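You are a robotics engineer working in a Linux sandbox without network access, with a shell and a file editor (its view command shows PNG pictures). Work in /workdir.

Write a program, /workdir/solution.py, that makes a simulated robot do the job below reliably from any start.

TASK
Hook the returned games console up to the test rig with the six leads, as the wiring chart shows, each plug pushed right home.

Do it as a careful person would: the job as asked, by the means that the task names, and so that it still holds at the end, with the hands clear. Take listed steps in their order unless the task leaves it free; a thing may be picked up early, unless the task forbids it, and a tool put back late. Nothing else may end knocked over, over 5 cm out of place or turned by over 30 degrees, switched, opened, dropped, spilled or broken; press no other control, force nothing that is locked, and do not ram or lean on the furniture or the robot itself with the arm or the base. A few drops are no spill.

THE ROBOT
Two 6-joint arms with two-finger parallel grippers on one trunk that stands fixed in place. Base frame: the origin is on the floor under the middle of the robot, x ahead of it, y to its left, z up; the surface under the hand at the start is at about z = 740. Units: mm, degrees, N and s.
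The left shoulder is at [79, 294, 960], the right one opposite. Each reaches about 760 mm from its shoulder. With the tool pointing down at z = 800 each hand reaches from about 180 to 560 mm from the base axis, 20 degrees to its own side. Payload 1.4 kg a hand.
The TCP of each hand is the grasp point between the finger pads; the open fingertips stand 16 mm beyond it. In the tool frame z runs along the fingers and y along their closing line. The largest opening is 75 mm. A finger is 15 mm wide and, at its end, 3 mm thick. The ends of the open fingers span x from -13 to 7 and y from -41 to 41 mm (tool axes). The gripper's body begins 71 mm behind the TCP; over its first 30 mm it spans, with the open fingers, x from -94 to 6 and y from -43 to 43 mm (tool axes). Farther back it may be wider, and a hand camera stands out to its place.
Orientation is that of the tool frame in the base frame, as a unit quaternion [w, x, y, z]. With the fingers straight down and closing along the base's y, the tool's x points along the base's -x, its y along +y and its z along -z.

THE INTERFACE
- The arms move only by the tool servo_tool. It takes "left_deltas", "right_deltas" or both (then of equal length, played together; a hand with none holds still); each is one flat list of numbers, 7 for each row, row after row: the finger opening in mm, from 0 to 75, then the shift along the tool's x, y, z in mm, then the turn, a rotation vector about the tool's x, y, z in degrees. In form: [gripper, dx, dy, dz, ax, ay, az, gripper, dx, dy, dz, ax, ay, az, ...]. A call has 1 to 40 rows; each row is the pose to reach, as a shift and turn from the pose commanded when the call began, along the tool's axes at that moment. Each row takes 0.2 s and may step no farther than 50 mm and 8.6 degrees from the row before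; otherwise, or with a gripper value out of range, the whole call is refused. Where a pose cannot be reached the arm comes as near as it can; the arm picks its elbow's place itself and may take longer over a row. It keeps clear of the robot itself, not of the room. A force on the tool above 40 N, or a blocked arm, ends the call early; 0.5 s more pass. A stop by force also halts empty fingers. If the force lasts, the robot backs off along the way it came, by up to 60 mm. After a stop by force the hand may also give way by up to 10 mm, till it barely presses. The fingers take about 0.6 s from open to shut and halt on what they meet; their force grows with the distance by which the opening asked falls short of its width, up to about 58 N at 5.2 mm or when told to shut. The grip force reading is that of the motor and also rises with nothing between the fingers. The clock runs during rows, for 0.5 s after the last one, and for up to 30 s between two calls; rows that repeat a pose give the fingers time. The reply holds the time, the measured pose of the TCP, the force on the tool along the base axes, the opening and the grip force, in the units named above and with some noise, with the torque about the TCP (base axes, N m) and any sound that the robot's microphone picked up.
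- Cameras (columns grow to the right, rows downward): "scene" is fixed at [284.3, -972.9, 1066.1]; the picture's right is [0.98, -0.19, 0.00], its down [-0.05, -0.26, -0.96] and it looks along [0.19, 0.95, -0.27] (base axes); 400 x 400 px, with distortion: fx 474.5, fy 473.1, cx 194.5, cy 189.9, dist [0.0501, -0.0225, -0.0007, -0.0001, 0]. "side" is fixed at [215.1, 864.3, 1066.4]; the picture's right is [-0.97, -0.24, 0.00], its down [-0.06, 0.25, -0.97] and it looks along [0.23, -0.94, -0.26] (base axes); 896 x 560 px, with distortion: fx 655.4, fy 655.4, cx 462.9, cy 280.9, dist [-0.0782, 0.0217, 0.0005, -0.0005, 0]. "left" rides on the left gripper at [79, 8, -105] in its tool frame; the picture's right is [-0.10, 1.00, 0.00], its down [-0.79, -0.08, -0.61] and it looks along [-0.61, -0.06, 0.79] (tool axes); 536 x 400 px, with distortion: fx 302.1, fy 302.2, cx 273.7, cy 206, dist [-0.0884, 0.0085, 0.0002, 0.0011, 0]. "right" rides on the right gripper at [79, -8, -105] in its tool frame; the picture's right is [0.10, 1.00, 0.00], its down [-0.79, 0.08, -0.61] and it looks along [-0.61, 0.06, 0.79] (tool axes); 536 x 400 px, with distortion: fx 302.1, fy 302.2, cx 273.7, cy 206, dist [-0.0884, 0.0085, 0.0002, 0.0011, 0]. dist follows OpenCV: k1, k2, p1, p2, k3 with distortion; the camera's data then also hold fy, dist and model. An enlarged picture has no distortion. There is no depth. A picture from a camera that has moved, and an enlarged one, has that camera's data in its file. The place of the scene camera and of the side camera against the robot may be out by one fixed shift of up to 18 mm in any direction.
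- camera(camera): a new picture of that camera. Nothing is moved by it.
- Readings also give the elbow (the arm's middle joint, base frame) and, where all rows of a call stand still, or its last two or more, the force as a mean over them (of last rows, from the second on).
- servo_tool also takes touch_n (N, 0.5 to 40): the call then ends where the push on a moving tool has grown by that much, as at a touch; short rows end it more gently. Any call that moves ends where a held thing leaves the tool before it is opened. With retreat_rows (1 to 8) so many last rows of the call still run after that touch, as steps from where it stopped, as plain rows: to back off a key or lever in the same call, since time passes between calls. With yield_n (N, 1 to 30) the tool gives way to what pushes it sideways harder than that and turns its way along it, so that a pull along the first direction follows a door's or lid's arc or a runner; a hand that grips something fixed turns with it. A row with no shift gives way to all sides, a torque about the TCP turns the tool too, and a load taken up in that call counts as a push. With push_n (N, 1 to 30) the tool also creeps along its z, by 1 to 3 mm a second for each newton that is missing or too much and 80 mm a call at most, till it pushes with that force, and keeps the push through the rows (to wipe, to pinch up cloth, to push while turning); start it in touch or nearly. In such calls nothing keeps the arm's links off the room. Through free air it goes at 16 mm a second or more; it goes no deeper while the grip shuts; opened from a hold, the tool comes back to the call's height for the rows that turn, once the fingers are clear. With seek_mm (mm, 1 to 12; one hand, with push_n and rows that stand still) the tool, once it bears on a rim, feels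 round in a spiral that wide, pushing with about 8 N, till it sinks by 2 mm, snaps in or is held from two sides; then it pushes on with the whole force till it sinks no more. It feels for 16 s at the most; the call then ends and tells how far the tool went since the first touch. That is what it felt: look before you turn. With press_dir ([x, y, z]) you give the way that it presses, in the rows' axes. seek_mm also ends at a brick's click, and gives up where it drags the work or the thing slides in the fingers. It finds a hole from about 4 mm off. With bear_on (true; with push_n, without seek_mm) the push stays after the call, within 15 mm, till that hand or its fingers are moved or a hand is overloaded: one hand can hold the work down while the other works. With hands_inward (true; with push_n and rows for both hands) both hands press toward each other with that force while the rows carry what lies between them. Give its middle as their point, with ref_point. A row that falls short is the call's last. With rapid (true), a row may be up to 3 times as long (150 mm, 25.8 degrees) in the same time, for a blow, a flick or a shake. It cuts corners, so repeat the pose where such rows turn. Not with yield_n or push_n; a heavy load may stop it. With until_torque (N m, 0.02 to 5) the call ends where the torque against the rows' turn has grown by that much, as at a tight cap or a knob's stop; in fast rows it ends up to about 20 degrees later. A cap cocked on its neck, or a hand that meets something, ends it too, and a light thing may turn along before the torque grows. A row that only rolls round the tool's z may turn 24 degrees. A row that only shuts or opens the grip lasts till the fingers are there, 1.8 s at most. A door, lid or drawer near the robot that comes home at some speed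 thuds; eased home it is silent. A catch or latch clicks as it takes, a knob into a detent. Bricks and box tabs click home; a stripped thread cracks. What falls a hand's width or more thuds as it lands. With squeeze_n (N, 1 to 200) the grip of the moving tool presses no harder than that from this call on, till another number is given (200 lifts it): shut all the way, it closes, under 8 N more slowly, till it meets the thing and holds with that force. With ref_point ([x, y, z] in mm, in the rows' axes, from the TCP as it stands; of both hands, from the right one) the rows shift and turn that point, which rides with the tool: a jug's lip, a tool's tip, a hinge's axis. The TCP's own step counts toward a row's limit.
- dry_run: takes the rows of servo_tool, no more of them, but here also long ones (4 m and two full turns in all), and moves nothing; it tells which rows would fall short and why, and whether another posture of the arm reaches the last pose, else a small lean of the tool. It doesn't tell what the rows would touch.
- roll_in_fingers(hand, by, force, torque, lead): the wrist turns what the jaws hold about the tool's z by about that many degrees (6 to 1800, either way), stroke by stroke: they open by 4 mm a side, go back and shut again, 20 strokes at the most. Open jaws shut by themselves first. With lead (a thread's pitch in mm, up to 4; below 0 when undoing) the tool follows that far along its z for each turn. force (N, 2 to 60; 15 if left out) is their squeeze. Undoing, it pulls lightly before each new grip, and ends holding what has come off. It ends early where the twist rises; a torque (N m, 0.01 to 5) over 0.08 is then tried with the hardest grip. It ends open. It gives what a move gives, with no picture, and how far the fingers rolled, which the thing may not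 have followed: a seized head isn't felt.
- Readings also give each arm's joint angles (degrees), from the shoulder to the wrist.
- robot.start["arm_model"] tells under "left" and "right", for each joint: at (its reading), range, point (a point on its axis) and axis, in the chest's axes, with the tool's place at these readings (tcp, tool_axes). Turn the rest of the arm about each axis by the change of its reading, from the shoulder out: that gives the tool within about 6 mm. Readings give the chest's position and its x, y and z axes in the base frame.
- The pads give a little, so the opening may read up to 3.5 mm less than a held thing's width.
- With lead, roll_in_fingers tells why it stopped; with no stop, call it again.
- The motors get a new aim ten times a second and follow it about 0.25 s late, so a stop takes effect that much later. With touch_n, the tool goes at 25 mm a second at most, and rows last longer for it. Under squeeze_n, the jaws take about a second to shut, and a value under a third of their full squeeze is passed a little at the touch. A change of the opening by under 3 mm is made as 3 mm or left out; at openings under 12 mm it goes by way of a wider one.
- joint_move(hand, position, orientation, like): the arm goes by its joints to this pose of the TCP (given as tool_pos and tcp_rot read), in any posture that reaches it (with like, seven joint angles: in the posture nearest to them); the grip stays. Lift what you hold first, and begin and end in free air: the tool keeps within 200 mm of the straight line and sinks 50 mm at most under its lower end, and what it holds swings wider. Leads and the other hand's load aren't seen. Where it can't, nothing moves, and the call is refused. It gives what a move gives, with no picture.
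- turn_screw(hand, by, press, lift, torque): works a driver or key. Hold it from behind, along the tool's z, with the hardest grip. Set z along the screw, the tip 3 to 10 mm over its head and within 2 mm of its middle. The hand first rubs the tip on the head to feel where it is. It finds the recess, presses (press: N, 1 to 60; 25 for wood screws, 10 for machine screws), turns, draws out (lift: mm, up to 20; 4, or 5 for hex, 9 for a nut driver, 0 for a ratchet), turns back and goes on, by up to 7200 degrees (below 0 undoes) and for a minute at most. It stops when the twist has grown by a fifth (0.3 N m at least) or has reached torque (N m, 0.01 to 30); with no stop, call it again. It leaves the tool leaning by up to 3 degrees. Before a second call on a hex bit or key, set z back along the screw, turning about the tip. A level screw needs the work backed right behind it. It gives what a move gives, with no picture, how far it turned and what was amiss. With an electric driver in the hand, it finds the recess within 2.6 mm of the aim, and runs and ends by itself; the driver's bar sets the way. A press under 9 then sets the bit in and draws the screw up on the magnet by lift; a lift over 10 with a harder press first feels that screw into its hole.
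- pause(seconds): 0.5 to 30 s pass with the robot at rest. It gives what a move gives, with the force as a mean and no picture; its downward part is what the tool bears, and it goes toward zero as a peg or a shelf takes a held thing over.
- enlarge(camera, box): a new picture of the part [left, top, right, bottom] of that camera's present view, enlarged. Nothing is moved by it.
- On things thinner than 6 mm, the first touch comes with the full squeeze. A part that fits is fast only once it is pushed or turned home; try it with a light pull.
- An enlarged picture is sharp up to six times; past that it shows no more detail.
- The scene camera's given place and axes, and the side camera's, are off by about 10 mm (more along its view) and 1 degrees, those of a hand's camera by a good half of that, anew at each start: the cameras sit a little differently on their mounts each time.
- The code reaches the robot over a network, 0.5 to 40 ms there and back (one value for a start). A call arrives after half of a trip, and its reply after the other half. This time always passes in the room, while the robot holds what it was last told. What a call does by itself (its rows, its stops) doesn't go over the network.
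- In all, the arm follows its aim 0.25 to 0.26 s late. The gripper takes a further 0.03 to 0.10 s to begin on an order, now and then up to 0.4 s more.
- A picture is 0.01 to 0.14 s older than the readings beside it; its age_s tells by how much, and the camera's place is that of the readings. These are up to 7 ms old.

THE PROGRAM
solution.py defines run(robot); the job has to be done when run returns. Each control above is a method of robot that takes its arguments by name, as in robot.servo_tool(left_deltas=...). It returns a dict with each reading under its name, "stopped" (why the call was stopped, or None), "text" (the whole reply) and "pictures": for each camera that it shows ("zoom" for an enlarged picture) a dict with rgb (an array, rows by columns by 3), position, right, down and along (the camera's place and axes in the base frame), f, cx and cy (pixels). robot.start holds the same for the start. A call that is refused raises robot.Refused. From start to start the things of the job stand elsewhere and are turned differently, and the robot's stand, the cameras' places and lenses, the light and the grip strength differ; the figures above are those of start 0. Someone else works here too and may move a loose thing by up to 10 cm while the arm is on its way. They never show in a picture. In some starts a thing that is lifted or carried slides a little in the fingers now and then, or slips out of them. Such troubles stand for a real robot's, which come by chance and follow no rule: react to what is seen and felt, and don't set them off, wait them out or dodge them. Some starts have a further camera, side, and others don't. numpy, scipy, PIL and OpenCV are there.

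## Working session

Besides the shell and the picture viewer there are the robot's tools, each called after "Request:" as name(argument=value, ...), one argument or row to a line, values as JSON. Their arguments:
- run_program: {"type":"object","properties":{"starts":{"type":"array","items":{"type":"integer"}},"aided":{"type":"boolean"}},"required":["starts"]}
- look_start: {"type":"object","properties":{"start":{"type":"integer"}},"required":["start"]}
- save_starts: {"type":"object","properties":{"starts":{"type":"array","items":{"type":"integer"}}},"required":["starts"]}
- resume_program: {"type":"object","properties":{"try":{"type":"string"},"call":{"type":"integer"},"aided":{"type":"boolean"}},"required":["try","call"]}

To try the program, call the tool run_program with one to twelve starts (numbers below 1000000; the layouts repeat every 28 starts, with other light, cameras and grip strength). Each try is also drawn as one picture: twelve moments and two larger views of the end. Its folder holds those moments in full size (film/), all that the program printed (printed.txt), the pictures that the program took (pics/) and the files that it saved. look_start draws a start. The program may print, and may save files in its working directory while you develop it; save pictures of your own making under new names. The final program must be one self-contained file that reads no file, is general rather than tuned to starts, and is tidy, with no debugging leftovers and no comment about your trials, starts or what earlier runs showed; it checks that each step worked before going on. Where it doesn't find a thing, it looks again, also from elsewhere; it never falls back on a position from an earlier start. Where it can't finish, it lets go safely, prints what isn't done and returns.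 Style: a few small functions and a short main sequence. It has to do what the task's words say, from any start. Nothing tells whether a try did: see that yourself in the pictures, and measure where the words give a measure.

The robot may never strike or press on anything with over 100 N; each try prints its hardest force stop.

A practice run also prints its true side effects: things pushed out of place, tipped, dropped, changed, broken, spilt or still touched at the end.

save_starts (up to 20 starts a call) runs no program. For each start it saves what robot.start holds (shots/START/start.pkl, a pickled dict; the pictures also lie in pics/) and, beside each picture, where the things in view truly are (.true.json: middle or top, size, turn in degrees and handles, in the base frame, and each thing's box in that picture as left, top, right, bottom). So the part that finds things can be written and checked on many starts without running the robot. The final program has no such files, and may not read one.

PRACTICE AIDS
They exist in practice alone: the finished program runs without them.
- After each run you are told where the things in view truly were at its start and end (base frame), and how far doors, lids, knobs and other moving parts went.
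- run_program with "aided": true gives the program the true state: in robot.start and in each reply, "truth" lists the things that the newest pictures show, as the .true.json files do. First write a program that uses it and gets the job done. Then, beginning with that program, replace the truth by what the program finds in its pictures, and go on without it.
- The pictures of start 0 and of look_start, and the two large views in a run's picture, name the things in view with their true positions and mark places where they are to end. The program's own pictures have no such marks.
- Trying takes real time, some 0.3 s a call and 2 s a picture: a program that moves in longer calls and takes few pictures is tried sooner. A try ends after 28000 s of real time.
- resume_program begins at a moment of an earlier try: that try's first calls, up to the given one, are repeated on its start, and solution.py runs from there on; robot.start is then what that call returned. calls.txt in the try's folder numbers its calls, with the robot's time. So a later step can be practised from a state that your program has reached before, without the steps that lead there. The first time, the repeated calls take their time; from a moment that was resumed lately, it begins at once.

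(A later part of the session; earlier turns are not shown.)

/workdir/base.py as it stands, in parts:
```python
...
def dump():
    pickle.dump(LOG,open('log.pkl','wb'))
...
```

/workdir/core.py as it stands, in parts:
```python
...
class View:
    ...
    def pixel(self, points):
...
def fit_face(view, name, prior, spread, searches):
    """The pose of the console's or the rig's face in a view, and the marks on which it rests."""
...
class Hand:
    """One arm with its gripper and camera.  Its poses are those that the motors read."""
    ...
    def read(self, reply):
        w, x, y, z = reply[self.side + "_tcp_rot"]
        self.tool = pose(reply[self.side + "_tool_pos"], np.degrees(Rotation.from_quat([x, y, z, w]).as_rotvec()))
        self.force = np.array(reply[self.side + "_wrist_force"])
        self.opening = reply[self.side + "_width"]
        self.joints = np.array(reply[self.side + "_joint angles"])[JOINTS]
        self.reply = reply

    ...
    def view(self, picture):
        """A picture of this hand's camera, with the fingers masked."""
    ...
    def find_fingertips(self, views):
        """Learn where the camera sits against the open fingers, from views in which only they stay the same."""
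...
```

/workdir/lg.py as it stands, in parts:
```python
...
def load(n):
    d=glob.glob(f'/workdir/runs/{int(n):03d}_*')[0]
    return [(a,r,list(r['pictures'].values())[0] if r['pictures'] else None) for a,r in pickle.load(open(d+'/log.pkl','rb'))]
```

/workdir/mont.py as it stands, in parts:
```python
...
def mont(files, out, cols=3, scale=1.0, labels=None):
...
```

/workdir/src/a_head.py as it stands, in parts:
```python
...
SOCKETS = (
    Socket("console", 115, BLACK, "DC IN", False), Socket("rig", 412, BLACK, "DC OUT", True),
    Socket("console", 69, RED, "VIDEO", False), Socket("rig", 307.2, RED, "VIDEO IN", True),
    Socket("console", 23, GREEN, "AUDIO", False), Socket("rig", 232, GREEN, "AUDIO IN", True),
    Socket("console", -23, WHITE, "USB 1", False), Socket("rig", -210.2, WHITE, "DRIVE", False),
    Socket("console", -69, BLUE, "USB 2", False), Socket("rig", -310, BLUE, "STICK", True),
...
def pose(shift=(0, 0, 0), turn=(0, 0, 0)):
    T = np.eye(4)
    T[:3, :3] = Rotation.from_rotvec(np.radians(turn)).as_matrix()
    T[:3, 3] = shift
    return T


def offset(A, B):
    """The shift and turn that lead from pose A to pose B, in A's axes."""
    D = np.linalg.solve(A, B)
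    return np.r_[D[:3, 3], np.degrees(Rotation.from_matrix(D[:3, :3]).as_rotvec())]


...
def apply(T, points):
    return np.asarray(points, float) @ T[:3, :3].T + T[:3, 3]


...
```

```bash
cd /workdir && cat src/e_hand.py && cat e7.py && cat e4.py && cat sh.py mont.py dbg.py
```

```text
# ---------------------------------------------------------------- arms

JOINTS = [0, 1, 3, 4, 5, 6]
FRICTION = np.array([0.25, 0.75, 0.35, 0.33, 0.33, 0.3])  # how far each joint trails its aim
FINGER = ((16, -7, 2.6), (0, -17, 5.2), (-16, -29, 9.2), (-52, -57, 23), (-71, -94, 25))  # z, front x, thickness
FINGER_BACK = 6.5
TILT = 25  # the fingers' forward lean on a plug, which keeps them off the boxes


def tool_at(point, yaw=0.0, tilt=0.0):
    return pose(point, (0, 0, yaw)) @ pose(turn=(0, 180 - tilt, 0))


def finger_pieces(opening, margin):
    """The corners of convex pieces that make up the fingers, in the tool's frame."""
    for side, ends in itertools.product((-1, 1), zip(FINGER, FINGER[1:])):
        yield np.array([(x, side * (opening / 2 + y), z + margin) for z, front, thick in ends
                        for x in (front - margin, FINGER_BACK + margin) for y in (-margin, thick + margin)])


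class Hand:
    """One arm with its gripper and camera.  Its poses are those that the motors read."""

    def __init__(self, robot, side):
        self.robot, self.side, self.sign = robot, side, 1 if side == "left" else -1
        self.model = {key: np.array(value, float) for key, value in robot.start["arm_model"][side].items()}
        self.chest = np.round(robot.start["chest position"])
        self.read(robot.start)
        self.aim, self.grip = self.tool, 75
        self.mount, self.eye_shift, self.lens = None, np.zeros(3), View(robot.start["pictures"][side])

    def read(self, reply):
        w, x, y, z = reply[self.side + "_tcp_rot"]
        self.tool = pose(reply[self.side + "_tool_pos"], np.degrees(Rotation.from_quat([x, y, z, w]).as_rotvec()))
        self.force = np.array(reply[self.side + "_wrist_force"])
        self.opening = reply[self.side + "_width"]
        self.joints = np.array(reply[self.side + "_joint angles"])[JOINTS]
        self.reply = reply

    def forward(self, joints):
        """The tool's pose at these joint angles, and how it shifts and turns for a degree of each."""
        T, axes, pivots = pose(self.chest), [], []
        for k, angle in zip(JOINTS, joints):
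            axis, pivot = unit(self.model["axis"][k]), self.model["point"][k]
            axes.append(T[:3, :3] @ axis)
            pivots.append(apply(T, pivot))
            T = T @ pose(pivot, axis * (angle - self.model["at"][k])) @ pose(-pivot)
        T = T @ pose(self.model["tcp"], np.degrees(Rotation.from_matrix(self.model["tool_axes"].T).as_rotvec()))
        return T, np.c_[np.radians(np.cross(axes, T[:3, 3] - pivots)), axes].T

    def inverse(self, tool):
        joints = self.joints.copy()
        for _ in range(30):
            T, J = self.forward(joints)
            step = np.linalg.lstsq(J, (offset(T, tool).reshape(2, 3) @ T[:3, :3].T).ravel(), rcond=None)[0]
            joints += step * min(1, 20 / (abs(step).max() + 1e-9))
            if abs(step).max() < 1e-3:
                break
        return joints

    def jump(self, tool):
        """Go by the joints, in free air."""
        x, y, z, w = Rotation.from_matrix(tool[:3, :3]).as_quat().tolist()
        self.read(self.robot.joint_move(hand=self.side, position=tool[:3, 3].tolist(), orientation=[w, x, y, z]))
        self.aim = tool

    def send(self, *aims, speed=150, grip=None, wait=0, **options):
        """Lead the arm's aim through these poses.  Tells whether it got there without being stopped."""
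        self.grip = self.grip if grip is None else grip
        path = [self.aim]
        for aim in aims:
            start, step = path[-1], offset(path[-1], aim)
            rows = int(max(np.linalg.norm(step[:3]) / (0.2 * speed), np.linalg.norm(step[3:]) / 8)) + 1
            path += [moved(start, step * (k + 1) / rows) for k in range(rows)]
        path = path[1:] + path[-1:] * wait
        for first in range(0, len(path), 40):
            part = path[first:first + 40]
            rows = [float(value) for aim in part for value in (self.grip, *offset(self.aim, aim))]
            self.read(self.robot.servo_tool(**{self.side + "_deltas": rows}, **options))
            self.aim = self.tool if self.reply["stopped"] else part[-1]
            if self.reply["stopped"]:
                return False
        return True

    def move(self, tool, speed=150, grip=None):
        """Move the tool straight to a pose, aiming past it by as much as the joints will trail."""
        goal, now = self.inverse(tool), self.inverse(self.tool)
        need, lag = goal - now, self.inverse(self.aim) - now
        way = offset(tool, self.tool)
        last = np.sign(goal - self.inverse(moved(tool, way * min(1, 10 / (abs(way).max() + 1e-9)))))
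        driven = (lag * last > 0.5 * FRICTION) & (abs(need) < 2)
        lag = np.where(driven, np.clip(lag, -2.5 * FRICTION, 2.5 * FRICTION), last * FRICTION * 0.7)
        aim = np.where(abs(need) < 0.04, self.inverse(self.aim), goal + lag)
        return self.send(self.forward(aim)[0], speed=speed, grip=grip)

    def settle(self, tool, within, tries=5):
        for _ in range(tries):
            if np.linalg.norm(self.tool[:3, 3] - tool[:3, 3]) < within or not self.move(tool, speed=50):
                break

    def view(self, picture):
        """A picture of this hand's camera, with the fingers masked."""
        view = View(picture)
        camera = pose(view.eye)
        camera[:3, :3] = view.axes
        if self.mount is None:
            self.mount = np.linalg.solve(self.tool, camera)
        view.tool = camera @ np.linalg.inv(self.mount)
        view.eye = view.eye + view.tool[:3, :3] @ self.eye_shift
        for piece in (*finger_pieces(self.opening, 0.6), corners((-94, -62, -85), (9, 62, -58))):
            view.hide(apply(view.tool, piece))
        return view

    def look(self, at=None, span=0):
        """The camera's whole view, or an enlarged one that reaches span mm to each side of a point."""
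        if at is None:
            return self.view(self.robot.camera(camera=self.side)["pictures"][self.side])
        camera = self.tool @ self.mount
        self.lens.eye, self.lens.axes = camera[:3, 3] + self.tool[:3, :3] @ self.eye_shift, camera[:3, :3]
        size = np.array(self.lens.rgb.shape[1::-1])
        half = size / 2 * np.clip(2 * span * self.lens.scale(at) / size[0], 1 / 6, 0.98)
        middle = np.clip(self.lens.pixel(at), half, size - half)
        box = np.round(np.r_[middle - half, middle + half]).astype(int).tolist()
        return self.view(self.robot.enlarge(camera=self.side, box=box)["pictures"]["zoom"])

    def find_fingertips(self, views):
        """Learn where the camera sits against the open fingers, from views in which only they stay the same."""
        slopes, angles = grid(np.arange(-0.42, 0.42, 0.001), np.radians(np.arange(24, 40, 0.05)))
        rays = np.stack([-np.sin(angles), slopes, np.cos(angles)], -1)
        image = np.max([v.sample(v.pixel(v.eye + 99 * rays @ v.tool[:3, :3].T))[0].mean(2) for v in views], 0)
        dark = image < (np.median(image) + np.percentile(image, 2)) / 2
        tips = []
        for columns in (slopes[0] < 0, slopes[0] >= 0):
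            _, parts = cv2.connectedComponents(np.uint8(dark & columns))
            finger = parts == np.bincount(parts[-1][parts[-1] > 0]).argmax()
            row = np.argmax(finger.sum(1) > 6) + 20
            tips.append((angles[row, 0], slopes[row][finger[row]].mean()))
        angle, slope = np.mean(tips, 0)
        distance = (self.opening + 2.9) / (tips[1][1] - tips[0][1])
        eye = (FINGER_BACK, 0, 11.3) - distance * np.array([-np.sin(angle), slope, np.cos(angle)])
        self.eye_shift = eye - self.mount[:3, 3]

import pickle
np.set_printoptions(precision=1, suppress=True, linewidth=160)
def run(robot):
    rng=np.random.default_rng(0); P=[]
    for side in ('left','right'):
        h=Hand(robot,side); s=h.sign; V=[]
        for k,y in enumerate((350,200,50)):
            T=tool_at([380,s*y,880],0,-5)
            h.jump(T) if k==0 else h.send(T)
            pic=robot.camera(camera=side)['pictures'][side]; P.append((side,pic,h.reply)); V.append(h.view(pic))
        h.find_fingertips(V); print(side,'eye',h.eye_shift,h.mount[:3,3])
        for y in (50,200,350):
            h.send(tool_at([420,s*y,830],0,20))
            pic=robot.camera(camera=side)['pictures'][side]; P.append((side,pic,h.reply))
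        o=[]
        for i in range(4):
            h.read(robot.pause(seconds=0.5)); o.append(np.r_[h.tool[:3,3],h.look().tool[:3,3]-h.tool[:3,3]])
        print(np.array(o))
        for y in (350,50):
            T0=tool_at([460,s*y,800],0,25); h.move(T0)
            for i in range(4):
                T=pose(rng.uniform(-4,4,3))@T0; e=[]
                for k in range(4):
                    h.move(T,speed=50); e.append(h.tool[:3,3]-T[:3,3])
                print(*e,offset(T,h.tool)[3:])
        h.send(tool_at([350,s*350,900]))
    pickle.dump(P,open('P.pkl','wb'))
def run(robot):
    L=Arm(robot,'left'); side=robot.start['pictures']['side']
    P=np.array([499,419,746.]); R=ori(89,25)
    sync(L,P+[0,0,90],R)
    L.go(P+[0,0,50],R,g=36)
    P=blob(zoomat(robot,'left',handcam(L),P,45,'z'),'red',4,P); print(P)
    P=P+[0,-7,0]
    L.go(P+[0,0,25],R); settle(L,P+[0,0,25],R,n=3)
    for i in range(7):
        L.go(L.cp+[0,0,-3],hold=0); print('   ',L.p)
    zoomat(robot,'side',side,P,45,'side')
    L.go(g=0,hold=4); tr(L.r,'red plug')
    zoomat(robot,'side',side,P,45,'side')
    L.go(L.cp+[-10,0,50],step=15); tr(L.r,'red plug')
    zoomat(robot,'left',handcam(L),L.p,35,'z')
    L.go([450,270,790],ori(0,25),step=15); tr(L.r,'red plug')
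    L.go([480,267,782],ori(0,25),step=15); tr(L.r,'red plug')
    snap(robot,'left','a')
    zoomat(robot,'left',handcam(L),L.p+[10,0,-10],35,'z')
    zoomat(robot,'side',side,L.p+[20,0,0],60,'side'); tr(LOG[-1][1],'red plug')
    print(L.cp)
    dump()
import sys,os,glob
from mont import mont
d=sorted(glob.glob('runs/*'))[-1] if sys.argv[1]=='last' else glob.glob(f'runs/{int(sys.argv[1]):03d}_*')[0]
fs=[f for f in sorted(glob.glob(d+'/pics/*.png')) if '/000_' not in f]
if len(sys.argv)>4: fs=eval('fs['+sys.argv[4]+']') if ':' in sys.argv[4] else [f for f in fs if int(os.path.basename(f).split('_')[0]) in eval(sys.argv[4]+',')]
from PIL import Image
ims=[Image.open(f).convert('RGB') for f in fs]; ims=[i.resize((536,int(i.height*536/i.width))) for i in ims]
mont(ims,'tmp/a.png',int(sys.argv[2]),float(sys.argv[3]),[os.path.basename(f) for f in fs])
import sys, numpy as np
from PIL import Image, ImageDraw
def mont(files, out, cols=3, scale=1.0, labels=None):
    ims=[f if isinstance(f,Image.Image) else (Image.fromarray(f) if isinstance(f,np.ndarray) else Image.open(f).convert('RGB')) for f in files]
    ims=[i.resize((int(i.width*scale),int(i.height*scale)),Image.LANCZOS) for i in ims]
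    w=max(i.width for i in ims);h=max(i.height for i in ims)
    rows=(len(ims)+cols-1)//cols
    M=Image.new('RGB',(w*cols,h*rows))
    for k,i in enumerate(ims):
        M.paste(i,((k%cols)*w,(k//cols)*h))
        l=labels[k] if labels else (files[k][-24:] if isinstance(files[k],str) else str(k))
        ImageDraw.Draw(M).text(((k%cols)*w+3,(k//cols)*h+3),l,fill=(255,0,255))
    M.save(out)
if __name__=='__main__':
    mont(sys.argv[4:],sys.argv[1],int(sys.argv[2]),float(sys.argv[3]))
from core import *
from mont import mont
np.set_printoptions(precision=2,suppress=True,linewidth=170)
def draw_plug(v,lead,T,txt=''):
    im=(255*(v.rgb/255).clip(0,1)**.7*(0.75+0.25*v.clear[...,None])).astype(np.uint8).copy()
    for u in v.pixel(apply(T,outline(v,lead,T)[0])): cv2.circle(im,tuple((u*16).astype(int).tolist()),16,(255,0,255),-1,cv2.LINE_AA,4)
    for u in v.pixel(apply(T,[[lead.tip,0,0],[-lead.body[0]-10,0,0]])): cv2.circle(im,tuple((u*16).astype(int).tolist()),40,(0,255,255),1,cv2.LINE_AA,4)
    cv2.putText(im,txt,(5,30),0,.5,(0,255,255))
    return im
```

View /workdir/start0/pics/000_side.png

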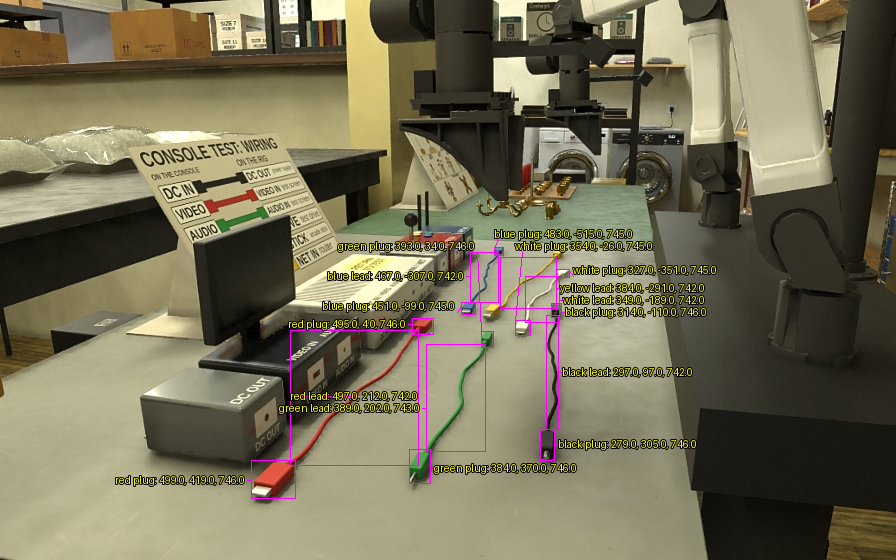

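```bash
cd /workdir && cat > t4.py <<'E'
import pickle
from mont import mont
ims=[]
for s in (3,4):
    P=pickle.load(open(f'runs/010_start{s}/P.pkl','rb'))
    ims+= [p[1]['rgb'] for p in P]
mont(ims[:12],'tmp/a.png',3,1.0)
E
python3 t4.py; cat runs/010_start3/printed.txt | head -40; cat runs/008_start0/calls.txt | tail -15
```

```text
left eye [-2.6  5.   6. ] [  79.4    7.9 -104.6]
[[417.3 348.8 827.8   0.1  -0.2   0.1]
 [417.4 348.8 827.7   0.   -0.1   0.2]
 [417.5 348.8 827.8  -0.1  -0.1   0.2]
 [417.5 348.8 827.8   0.   -0.1   0.2]]
[ 0.5  0.  -0.8] [ 0.3 -0.2 -0.3] [ 0.1  0.4 -0.2] [ 0.2  0.2 -0.2] [-0.  0.  0.]
[ 0.4 -1.2 -0.1] [-1.1  1.1 -1. ] [-1.4 -0.3 -0.1] [0.4 0.1 0.7] [0.  0.  0.1]
[-0.9  0.4  0.3] [ 0.7  0.8 -0.7] [ 1.2 -0.4  0.1] [-0.1 -0.1 -0.5] [ 0.  -0.1  0.1]
[-2.9  0.2 -0.8] [ 0.  -0.9 -1.1] [2.1 1.2 1. ] [1.5 0.5 0.4] [-0.1 -0.2  0.1]
[-2.7  1.6 -2.8] [ 0.3  0.4 -0. ] [ 0.3 -1.2  0.1] [-0.5  0.6 -0.6] [-0.   0.2 -0.1]
[-0.3 -0.5 -1.6] [-0.2 -0.3  0.2] [-0.3  0.1  0.2] [-1.   0.6 -1.1] [-0.1  0.   0.1]
[-0.8  0.3  0.5] [ 0.3 -0.7  0.3] [1.2 0.3 0.9] [-0.3 -0.5 -0.4] [ 0.1 -0.1 -0.1]
[ 0.3  0.7 -2.9] [-2.4  1.5 -2.5] [0.  1.  0.2] [ 0.3 -1.9  0.4] [ 0.2 -0.1  0.2]
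right eye [4.2 4.  0. ] [  78.2   -6.3 -104.7]
[[ 417.2 -349.1  827.3   -0.4   -0.    -0.3]
 [ 417.2 -349.1  827.3   -0.3   -0.1   -0.3]
 [ 417.3 -349.1  827.4   -0.4   -0.1   -0.4]
 [ 417.3 -349.2  827.4   -0.3   -0.    -0.4]]
[ 0.9 -1.3 -0.8] [ 0.1  0.  -1. ] [-0.2 -1.4 -0.9] [-0.5  0.   0.6] [-0.2 -0.2 -0.2]
[-1.5 -0.2 -1. ] [0.7 0.4 0.1] [-0.4 -1.4 -0.3] [-0.9  0.  -0.5] [-0.1  0.2  0. ]
[ 1.2 -0.   1. ] [-0.8 -0.1 -0.8] [-1.2 -0.  -0.8] [-0.2  0.9 -0.3] [ 0.2  0.  -0.2]
[-0.1 -1.2 -1. ] [ 0.6 -0.3  0.3] [0.1 1.1 0.3] [ 0.  -1.   0.4] [-0.  -0.1  0. ]
[ 0.7 -0.1 -0.5] [-1.  -1.3 -0.4] [-0.7 -0.1 -0.5] [-0.5  1.2 -1.3] [-0.4 -0.2 -0.1]
[0.5 0.4 0.6] [0.5 0.3 0.5] [0.4 0.2 0.4] [ 0.5 -0.1  0.3] [-0.  -0.1 -0.1]
[-1.4  0.3 -0.7] [-0.3 -0.2  0.1] [0.5 2.2 0.4] [-0.4  0.1 -0.4] [-0.2 -0.1  0. ]
[-0.6  0.1  0.8] [1.1 0.1 1.1] [0.6 0.2 0.6] [-0.5 -0.6 -0.8] [0.  0.  0.2]
10 7.2 s servo_tool
11 8.0 s servo_tool
12 8.7 s servo_tool
13 9.4 s servo_tool
14 10.1 s servo_tool
15 10.1 s enlarge
16 11.8 s servo_tool
17 11.8 s enlarge
18 13.4 s servo_tool
19 13.4 s enlarge
20 16.5 s servo_tool
21 17.8 s servo_tool
22 17.8 s camera
23 17.8 s enlarge
24 17.8 s enlarge
```

View /workdir/tmp/a.png

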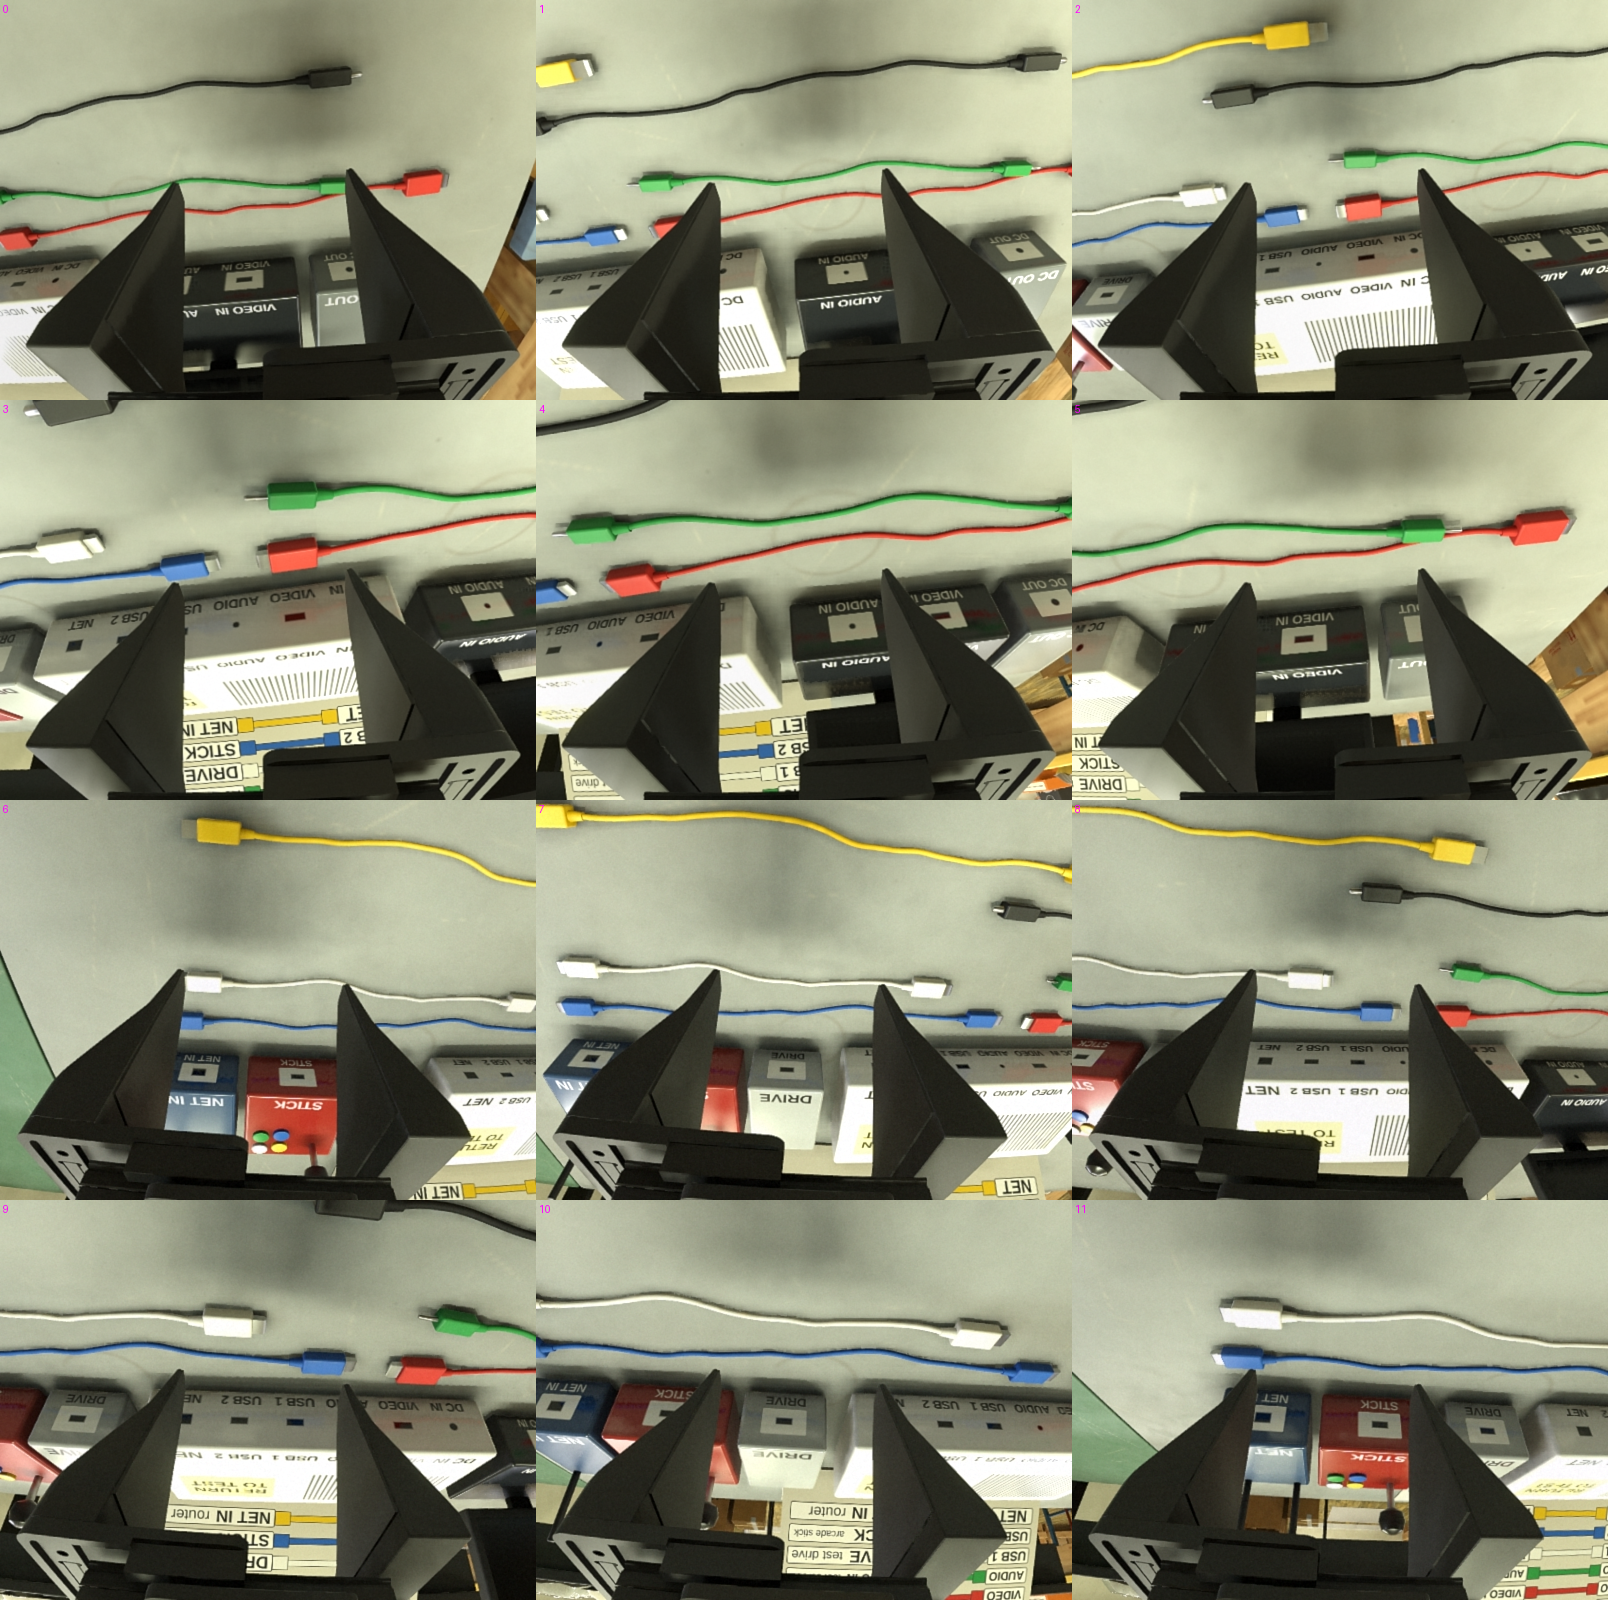

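```bash
cd /workdir && cat >> dbg.py <<'E'
import pickle, time, types
def fake_hand(start,side):
    r=types.SimpleNamespace(start=start); return Hand(r,side)
def draw_face(v,name,F,used=None,im=None,txt=''):
    if im is None: im=(255*(v.rgb/255).clip(0,1)**.7*(0.6+0.4*v.clear[...,None])).astype(np.uint8).copy()
    for s in SOCKETS:
        if s.face!=name: continue
        w,h=s.lead.hole[0]/2,s.lead.hole[-1]/2
        for ww,hh in [(w,h)]+([(19.1,12.4)] if name=='rig' else []):
            P=v.pixel(apply(F,[[0,s.y+a*ww,b*hh] for a,b in((-1,-1),(1,-1),(1,1),(-1,1))]))
            cv2.polylines(im,[(P*16).astype(np.int32)],True,(255,0,255),1,cv2.LINE_AA,4)
    if used is not None:
        for m in used:
            u=v.pixel(apply(F,[0,m[0],m[1]])); cv2.circle(im,tuple((u*16).astype(int).tolist()),30,(0,255,0),-1,cv2.LINE_AA,4)
    if txt: cv2.putText(im,txt,(5,50 if name=='rig' else 70),0,.5,(0,255,255))
    return im
E
cat > t4.py <<'E'
from dbg import *
ims=[]
for s in (3,4):
    P=pickle.load(open(f'runs/010_start{s}/P.pkl','rb')); st=pickle.load(open(f'shots/{s}/start.pkl','rb'))
    for side in ('left','right'):
        h=fake_hand(st,side); V=[]
        for sd,pic,rep in P:
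            if sd==side: h.read(rep); V.append(h.view(pic))
        h.find_fingertips(V[:3]); V=[]
        for sd,pic,rep in P:
            if sd==side: h.read(rep); V.append(h.view(pic))
        for v in V[3:]:
            im=None
            for name in ('rig','console'):
                t=time.time()
                F,u=fit_face(v,name,pose((531,-40,772)),(20,100,10,3,3,5),[((120,40),1.5),((6,6),.8),((3,3),.4)])
                print(s,side,name,F[:3,3],offset(np.eye(4),F)[3:],len(u),'%.2f'%(time.time()-t))
                im=draw_face(v,name,F,u,im)
            ims.append(im)
mont(ims[:12],'tmp/a.png',3,1.0)
E
python3 t4.py
```

```text
3 left rig [533.75  -1.63 776.05] [-3.06  0.54 -1.36] 9 0.17
3 left console [516.71  -4.46 778.37] [-3.18  1.16  1.21] 15 0.22
3 left rig [531.73  -0.15 785.02] [-2.89 -0.22 -0.96] 23 0.23
3 left console [513.52   0.57 786.7 ] [-2.71  0.47  1.63] 12 0.16
3 left rig [528.57   1.76 790.09] [-1.91 -1.36 -1.19] 9 0.16
3 left console [510.34   2.42 788.56] [-0.38  0.26  0.04] 3 0.08
3 right rig [533.26   4.07 771.16] [-1.24  0.73  0.3 ] 8 0.18
3 right console [519.29  47.74 767.8 ] [-1.77  1.76  1.21] 5 0.25
3 right rig [532.79   1.88 764.21] [-1.27  1.31  0.17] 21 0.22
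3 right console [518.17  -0.48 764.4 ] [-1.57  1.93  2.05] 13 0.21
3 right rig [531.03   3.94 762.6 ] [-0.75  2.53  0.3 ] 21 0.22
3 right console [512.9   -3.82 768.44] [0.38 1.27 1.74] 3 0.09
4 left rig [ 542.36 -147.99  786.29] [-2.74 -0.67  2.35] 22 0.25
4 left console [511.72 -20.14 789.05] [ 5.45  3.85 11.42] 4 0.23
4 left rig [ 546.54 -143.56  785.94] [-1.   -1.2   2.26] 8 0.17
4 left console [ 536.92 -166.58  778.95] [ 0.33  0.86 -1.85] 2 0.11
4 left rig [ 555.1  -139.93  794.16] [-1.81 -1.59  2.2 ] 21 0.24
4 left console [531. -40. 772.] [0. 0. 0.] 0 0.03
4 right rig [ 530.   -143.03  769.26] [ 2.35  0.85 -2.09] 17 0.19
4 right console [ 516.61 -148.55  769.61] [2.31 1.69 1.07] 19 0.25
4 right rig [ 535.66 -147.04  773.35] [ 1.99  0.45 -2.18] 8 0.13
4 right console [ 524.08 -152.33  773.56] [2.19 1.88 1.03] 16 0.25
4 right rig [ 541.34 -149.01  778.83] [ 1.76  0.31 -2.11] 20 0.22
4 right console [ 529.1  -155.34  778.51] [1.36 1.16 0.62] 13 0.21
```

View /workdir/tmp/a.png

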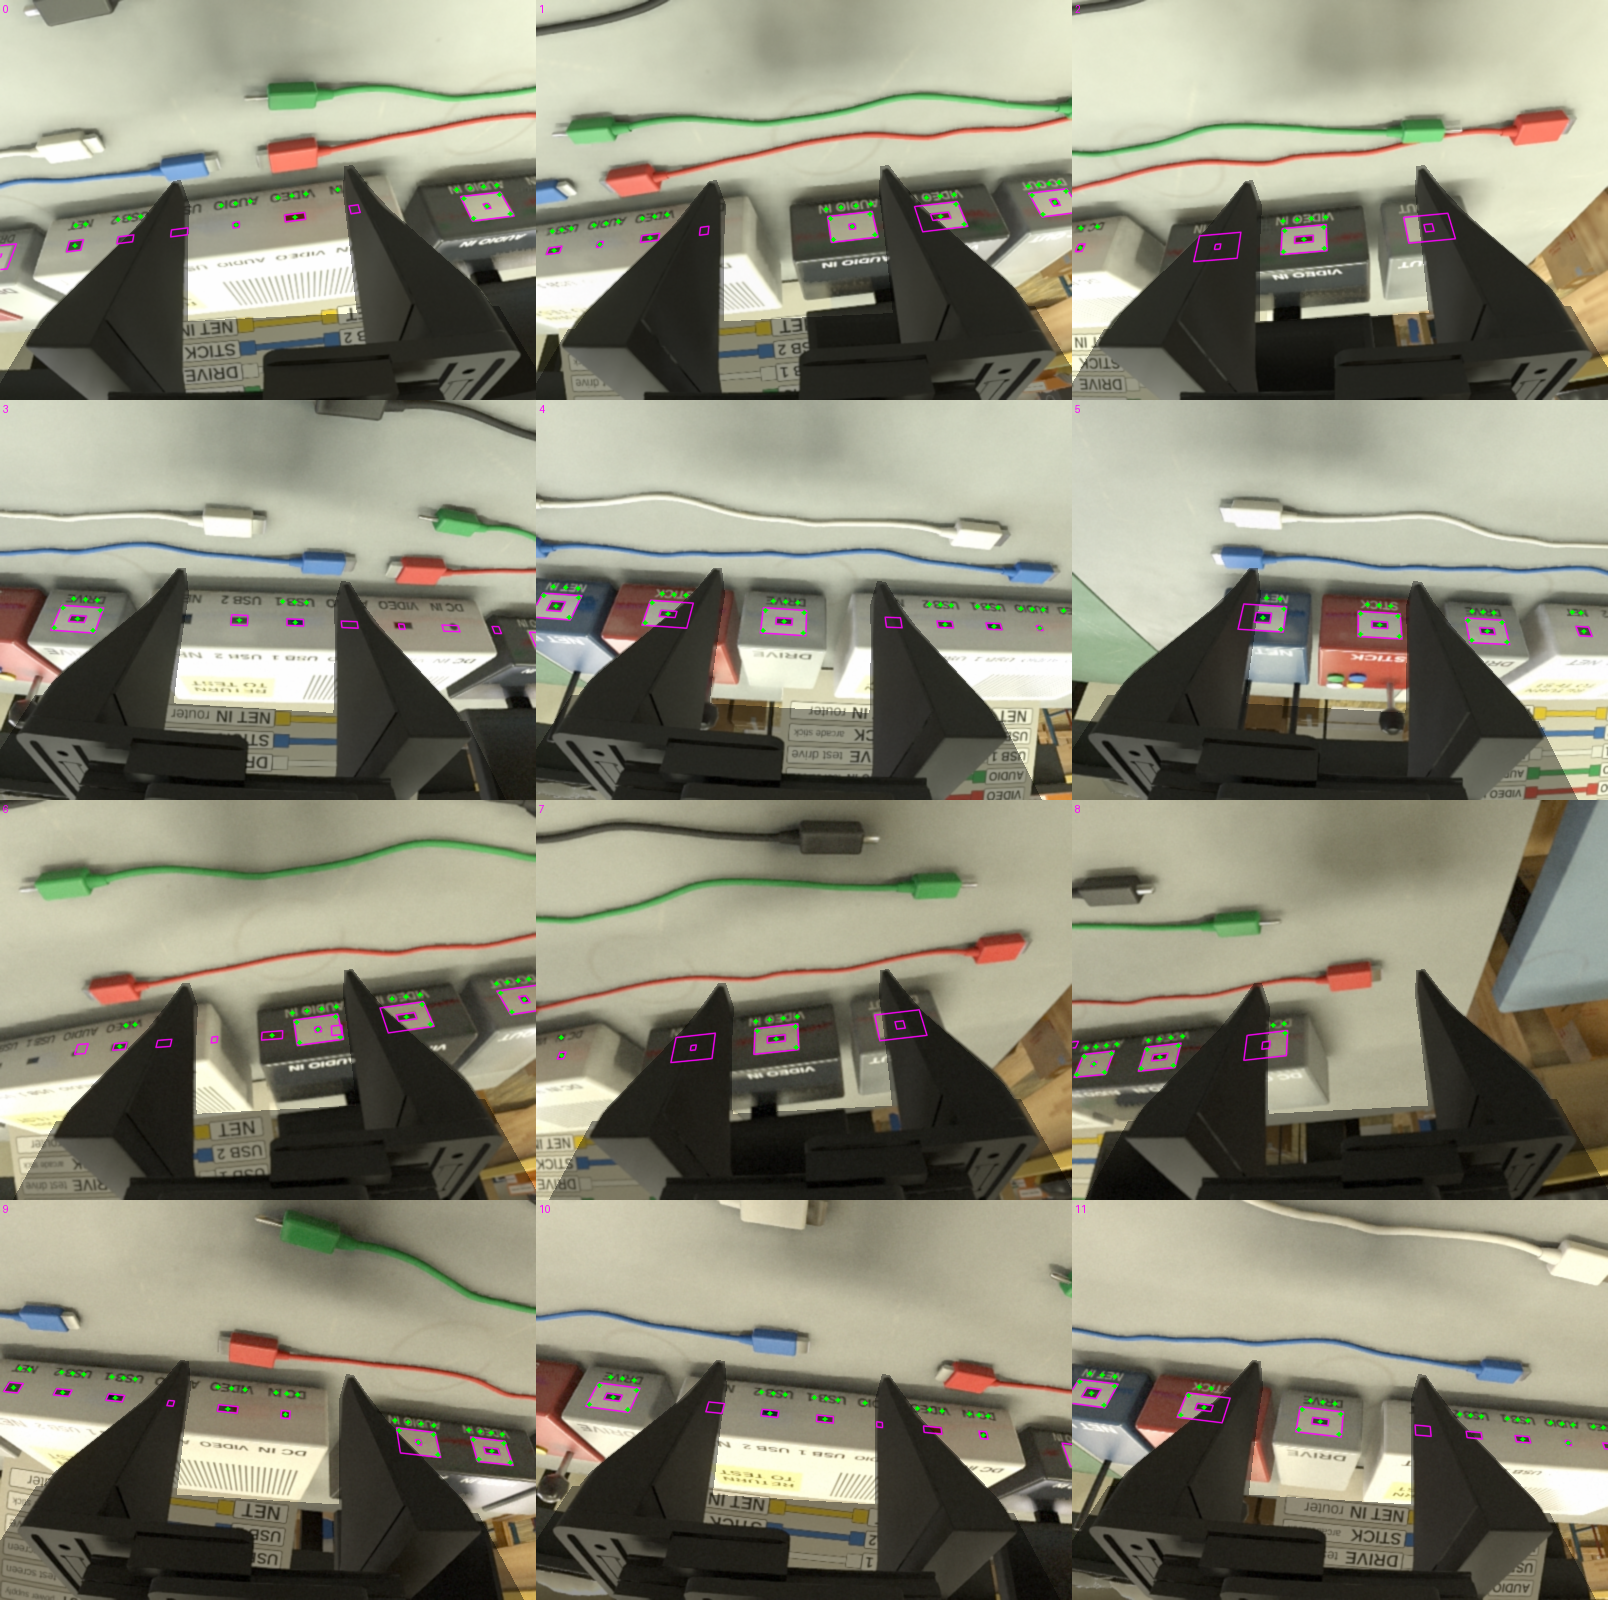

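```bash
cd /workdir && df -h . | tail -1; ls runs/010_start3/ runs/010_start3/pics | head -50; head -20 runs/010_start3/calls.txt; python3 -c "
import pickle,json,numpy as np
from PIL import Image
P=pickle.load(open('runs/010_start3/P.pkl','rb'))
import glob
f=sorted(glob.glob('runs/010_start3/pics/*left*.png'))[1];print(f)
print(abs(np.array(Image.open(f).convert('RGB')).astype(int)-P[0][1]['rgb']).max())
print({k:v for k,v in P[0][2].items() if k!='pictures'})
"; cat shots/0/pics/*side*.true.json | head -50; du -sh runs/010_start3
```

```text
/dev/vda        252G  1.9G   80G   3% /
runs/010_start3/:
P.pkl
calls.txt
film
film.png
pics
printed.txt
solution.py

runs/010_start3/pics:
000_left.json
000_left.png
000_right.json
000_right.png
000_scene.json
000_scene.png
000_side.json
000_side.png
002_left.json
002_left.png
004_left.json
004_left.png
006_left.json
006_left.png
009_left.json
009_left.png
011_left.json
011_left.png
013_left.json
013_left.png
015_left.json
015_left.png
018_left.json
018_left.png
020_left.json
020_left.png
022_left.json
022_left.png
065_right.json
065_right.png
067_right.json
067_right.png
069_right.json
069_right.png
071_right.json
071_right.png
074_right.json
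074_right.png
076_right.json
076_right.png
1 0.9 s joint_move
2 1.0 s camera
3 2.7 s servo_tool
4 2.8 s camera
5 4.5 s servo_tool
6 4.5 s camera
7 5.9 s servo_tool
8 6.0 s camera
9 7.7 s servo_tool
10 7.7 s camera
11 9.5 s servo_tool
12 9.5 s camera
13 10.5 s pause
14 10.6 s camera
15 11.6 s pause
16 11.6 s camera
17 12.6 s pause
18 12.7 s camera
19 13.7 s pause
20 13.7 s camera
runs/010_start3/pics/002_left.png
0
{'stopped': None, 'text': 'time: 0.9\nleft_tool_pos: [381.9, 347.9, 883.8]\nleft_tcp_rot: [-0.038, -0.002, 0.999, -0.001]\nleft_wrist_force: [0.1, -0.1, 0.7]\nleft_wrist_torque: [-0.06, 0.03, 0.05]\nleft_width: 75.0\nleft_gripper_force: 0.0\nleft_joint angles: [-7.3, 28.3, 0.0, 92.1, 63.9, 90.5, -7.1]\nleft_elbow: [204.0, 318.0, 1192.1]\nright_tool_pos: [293.6, -412.2, 980.9]\nright_tcp_rot: [-0.003, 0.0, 1.0, -0.006]\nright_wrist_force: [-0.3, 0.1, -1.1]\nright_wrist_torque: [0.01, 0.04, -0.02]\nright_width: 75.0\nright_gripper_force: 0.1\nright_joint angles: [-21.6, 5.9, 0.0, 98.2, 75.9, 90.7, -21.6]\nright_elbow: [104.2, -316.8, 1223.2]\nchest position: [0.1, -0.0, 959.8]\nchest axes: [[1.0, 0.0, 0.0], [0.0, 1.0, 0.0], [0.0, 0.0, 1.0]]', 'time': 0.9, 'left_tool_pos': [381.9, 347.9, 883.8], 'left_tcp_rot': [-0.038, -0.002, 0.999, -0.001], 'left_wrist_force': [0.1, -0.1, 0.7], 'left_wrist_torque': [-0.06, 0.03, 0.05], 'left_width': 75.0, 'left_gripper_force': 0.0, 'left_joint angles': [-7.3, 28.3, 0.0, 92.1, 63.9, 90.5, -7.1], 'left_elbow': [204.0, 318.0, 1192.1], 'right_tool_pos': [293.6, -412.2, 980.9], 'right_tcp_rot': [-0.003, 0.0, 1.0, -0.006], 'right_wrist_force': [-0.3, 0.1, -1.1], 'right_wrist_torque': [0.01, 0.04, -0.02], 'right_width': 75.0, 'right_gripper_force': 0.1, 'right_joint angles': [-21.6, 5.9, 0.0, 98.2, 75.9, 90.7, -21.6], 'right_elbow': [104.2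, -316.8, 1223.2], 'chest position': [0.1, -0.0, 959.8], 'chest axes': [[1.0, 0.0, 0.0], [0.0, 1.0, 0.0], [0.0, 0.0, 1.0]]}
{"time_s": 0.0, "things": [{"name": "black lead", "centre": [297.0, 97.0, 742.0], "corners": [[281.0, 282.0, 746.0], [312.0, -87.0, 746.0], [312.0, -87.0, 746.0], [281.0, 282.0, 746.0]], "top_z": 746.0, "box": [546, 315, 558, 429]}, {"name": "black plug", "centre": [279.0, 305.0, 746.0], "size": [13.0, 13.0, 52.0], "yaw": 5.0, "tilt": 90, "foot_top_z": [740.0, 753.0], "box": [540, 429, 554, 460]}, {"name": "black plug", "centre": [314.0, -110.0, 746.0], "size": [13.0, 13.0, 52.0], "yaw": -175.0, "tilt": 90, "foot_top_z": [740.0, 753.0], "box": [551, 303, 561, 317]}, {"name": "red lead", "centre": [497.0, 212.0, 742.0], "corners": [[495.0, 29.0, 746.0], [495.0, 29.0, 746.0], [499.0, 395.0, 746.0], [499.0, 395.0, 746.0]], "top_z": 746.0, "box": [290, 330, 418, 465]}, {"name": "red plug", "centre": [499.0, 419.0, 746.0], "size": [21.0, 12.0, 53.0], "yaw": -1.0, "tilt": 90, "foot_top_z": [740.0, 752.0], "box": [251, 460, 295, 498]}, {"name": "red plug", "centre": [495.0, 4.0, 746.0], "size": [21.0, 12.0, 53.0], "yaw": 179.0, "tilt": 90, "foot_top_z": [740.0, 752.0], "box": [412, 318, 433, 334]}, {"name": "green lead", "centre": [389.0, 202.0, 743.0], "corners": [[385.0, 346.0, 746.0], [392.0, 58.0, 746.0], [392.0, 58.0, 746.0], [385.0, 346.0, 746.0]], "top_z": 746.0, "box": [426, 344, 485, 451]}, {"name": "green plug", "centre": [384.0, 370.0, 746.0], "size": [12.0, 12.0, 52.0], "yaw": 1.0, "tilt": 90, "foot_top_z": [740.0, 752.0], "box": [409, 449, 430, 483]}, {"name": "green plug", "centre": [393.0, 34.0, 746.0], "size": [12.0, 12.0, 52.0], "yaw": -179.0, "tilt": 90, "foot_top_z": [740.0, 752.0], "box": [481, 331, 493, 347]}, {"name": "white lead", "centre":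 [349.0, -189.0, 742.0], "corners": [[332.0, -328.0, 745.0], [332.0, -328.0, 745.0], [354.0, -49.0, 745.0], [354.0, -49.0, 745.0]], "top_z": 745.0, "box": [525, 276, 559, 322]}, {"name": "white plug", "centre": [354.0, -26.0, 745.0], "size": [17.0, 10.0, 51.0], "yaw": 1.0, "tilt": 90, "foot_top_z": [740.0, 750.0], "box": [515, 320, 530, 335]}, {"name": "white plug", "centre": [327.0, -351.0, 745.0], "size": [17.0, 10.0, 51.0], "yaw": 169.0, "tilt": 90, "foot_top_z": [740.0, 750.0], "box": [556, 269, 569, 277]}, {"name": "blue lead", "centre": [467.0, -307.0, 742.0], "corners": [[453.0, -123.0, 745.0], [481.0, -492.0, 745.0], [481.0, -492.0, 745.0], [453.0, -123.0, 745.0]], "top_z": 745.0, "box": [470, 252, 498, 302]}, {"name": "blue plug", "centre": [451.0, -99.0, 745.0], "size": [17.0, 10.0, 51.0], "yaw": 4.0, "tilt": 90, "foot_top_z": [740.0, 750.0], "box": [461, 302, 475, 314]}, {"name": "blue plug", "centre": [483.0, -515.0, 745.0], "size": [17.0, 10.0, 51.0], "yaw": -176.0, "tilt": 90, "foot_top_z": [740.0, 750.0], "box": [494, 247, 503, 255]}, {"name": "yellow lead", "centre": [384.0, -291.0, 742.0], "corners": [[355.0, -476.0, 747.0], [355.0, -476.0, 747.0], [405.0, -105.0, 747.0], [405.0, -105.0, 747.0]], "top_z": 747.0, "box": [500, 257, 556, 308]}]}19M	runs/010_start3
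```

```bash
cd /workdir && cat > harness.py <<'E'


# ================================================================ dev harness
import pickle, copy, traceback, time as _time
np.set_printoptions(precision=1, suppress=True, linewidth=200)
def _pack(r):
    r = dict(r); r['pictures'] = {k: dict(p, rgb=cv2.imencode('.png', p['rgb'], [cv2.IMWRITE_PNG_COMPRESSION, 1])[1].tobytes()) for k, p in r.get('pictures', {}).items()}
    return r
def _unpack(r):
    r = dict(r); r['pictures'] = {k: dict(p, rgb=cv2.imdecode(np.frombuffer(p['rgb'], np.uint8), 1)) for k, p in r.get('pictures', {}).items()}
    return r
def load_rec(path):
    out = []
    with open(path + '/rec.pkl', 'rb') as f:
        while True:
            try: out.append(pickle.load(f))
            except EOFError: return out
class EndOfRecord(BaseException): pass
class FakeRefused(Exception): pass
class Proxy:
    def __init__(self, robot, replay=None, save=True):
        self.r = robot; self.n = 0; self.i = 0; self.old = []; self.truth = {}; self.t = 0
        self.Refused = robot.Refused if robot else FakeRefused
        self.f = open('rec.pkl', 'wb') if save else None
        if replay:
            rec = load_rec(replay[0]); self.old = [e for e in rec[1:] if e[0] <= replay[1]]; first = rec[0]; self.start = _unpack(first[3])
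        else:
            self.start = robot.start; first = (0, 'start', {}, _pack(robot.start))
        self.put(first)
    def put(self, e):
        if self.f: pickle.dump(e, self.f); self.f.flush()
    def __getattr__(self, name):
        def call(**kw):
            if self.i < len(self.old):
                e = self.old[self.i]; self.i += 1; self.n = e[0]
                assert e[1] == name, ('replay differs', e[0], e[1], name)
                self.put(e)
                if isinstance(e[3], str): raise self.Refused(e[3])
                r = _unpack(e[3])
            else:
                if self.r is None: raise EndOfRecord()
                self.n += 1
                try: r = getattr(self.r, name)(**kw)
                except self.Refused as x:
                    self.put((self.n, name, kw, str(x))); print('REFUSED', name, x); raise
                self.put((self.n, name, kw, _pack(r)))
            self.last = r; self.t = r.get('time', self.t)
            return r
        return call
    @property
    def live(self): return self.i >= len(self.old)
_main = run
PX = None
def say(*a):
    print('[%d %.0fs]' % (PX.n, PX.t), *[round(float(x), 2) if isinstance(x, (float, np.floating)) else x for x in a])
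def plugs_true(reply, name):
    t = reply.get('truth'); t = t['things'] if isinstance(t, dict) else t or []
    return [(np.array(x['centre']), x.get('yaw', 0) + 90, x.get('tilt')) for x in t if x['name'] == name + ' plug']
def run(robot):
    global PX
    PX = Proxy(robot, globals().get('REPLAY'))
    try: _main(PX)
    except Exception: print(traceback.format_exc())
E
cat > mk.sh <<'E'
cat src/[a-y]_*.py > core.py
if [ "$1" = final ]; then cat core.py src/z_main.py | grep -v '# DEV$' > solution.py; exit; fi
cat core.py ${1:-src/z_main.py} harness.py > solution.py
if [ -n "$2" ]; then echo "REPLAY=('/workdir/runs/$2',$3)" >> solution.py; fi
python3 -m py_compile solution.py
E
cat base.py | sed -n 1,200p | grep -n "def tr" -A8; ls runs/008_start0/pics
```

```text
63:def tr(r,name):
64-    print([(t['centre'],t['yaw'],t['tilt']) for t in r.get('truth',[]) if t['name']==name])
65-JJ=[0,1,3,4,5,6]
66-class Kin:
67-    def __init__(s,start,side):
68-        m=start['arm_model'][side]; c=np.array([0,0,960.])
69-        s.q0=np.array(m['at'])[JJ]; s.pt=np.array(m['point'])[JJ]+c; s.ax=np.array(m['axis'])[JJ]; s.ax/=np.linalg.norm(s.ax,axis=1)[:,None]
70-        s.tcp=np.array(m['tcp'])+c; s.R0=Rot.from_matrix(np.array(m['tool_axes']).T).as_matrix(); s.rng=np.array(m['range'])[JJ]
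71-    def fk(s,q):
000_left.json
000_left.png
000_right.json
000_right.png
000_scene.json
000_scene.png
000_side.json
000_side.png
003_zoom.json
003_zoom.png
016_zoom.json
016_zoom.png
019_zoom.json
019_zoom.png
021_zoom.json
021_zoom.png
025_left.json
025_left.png
026_zoom.json
026_zoom.png
027_zoom.json
027_zoom.png
```

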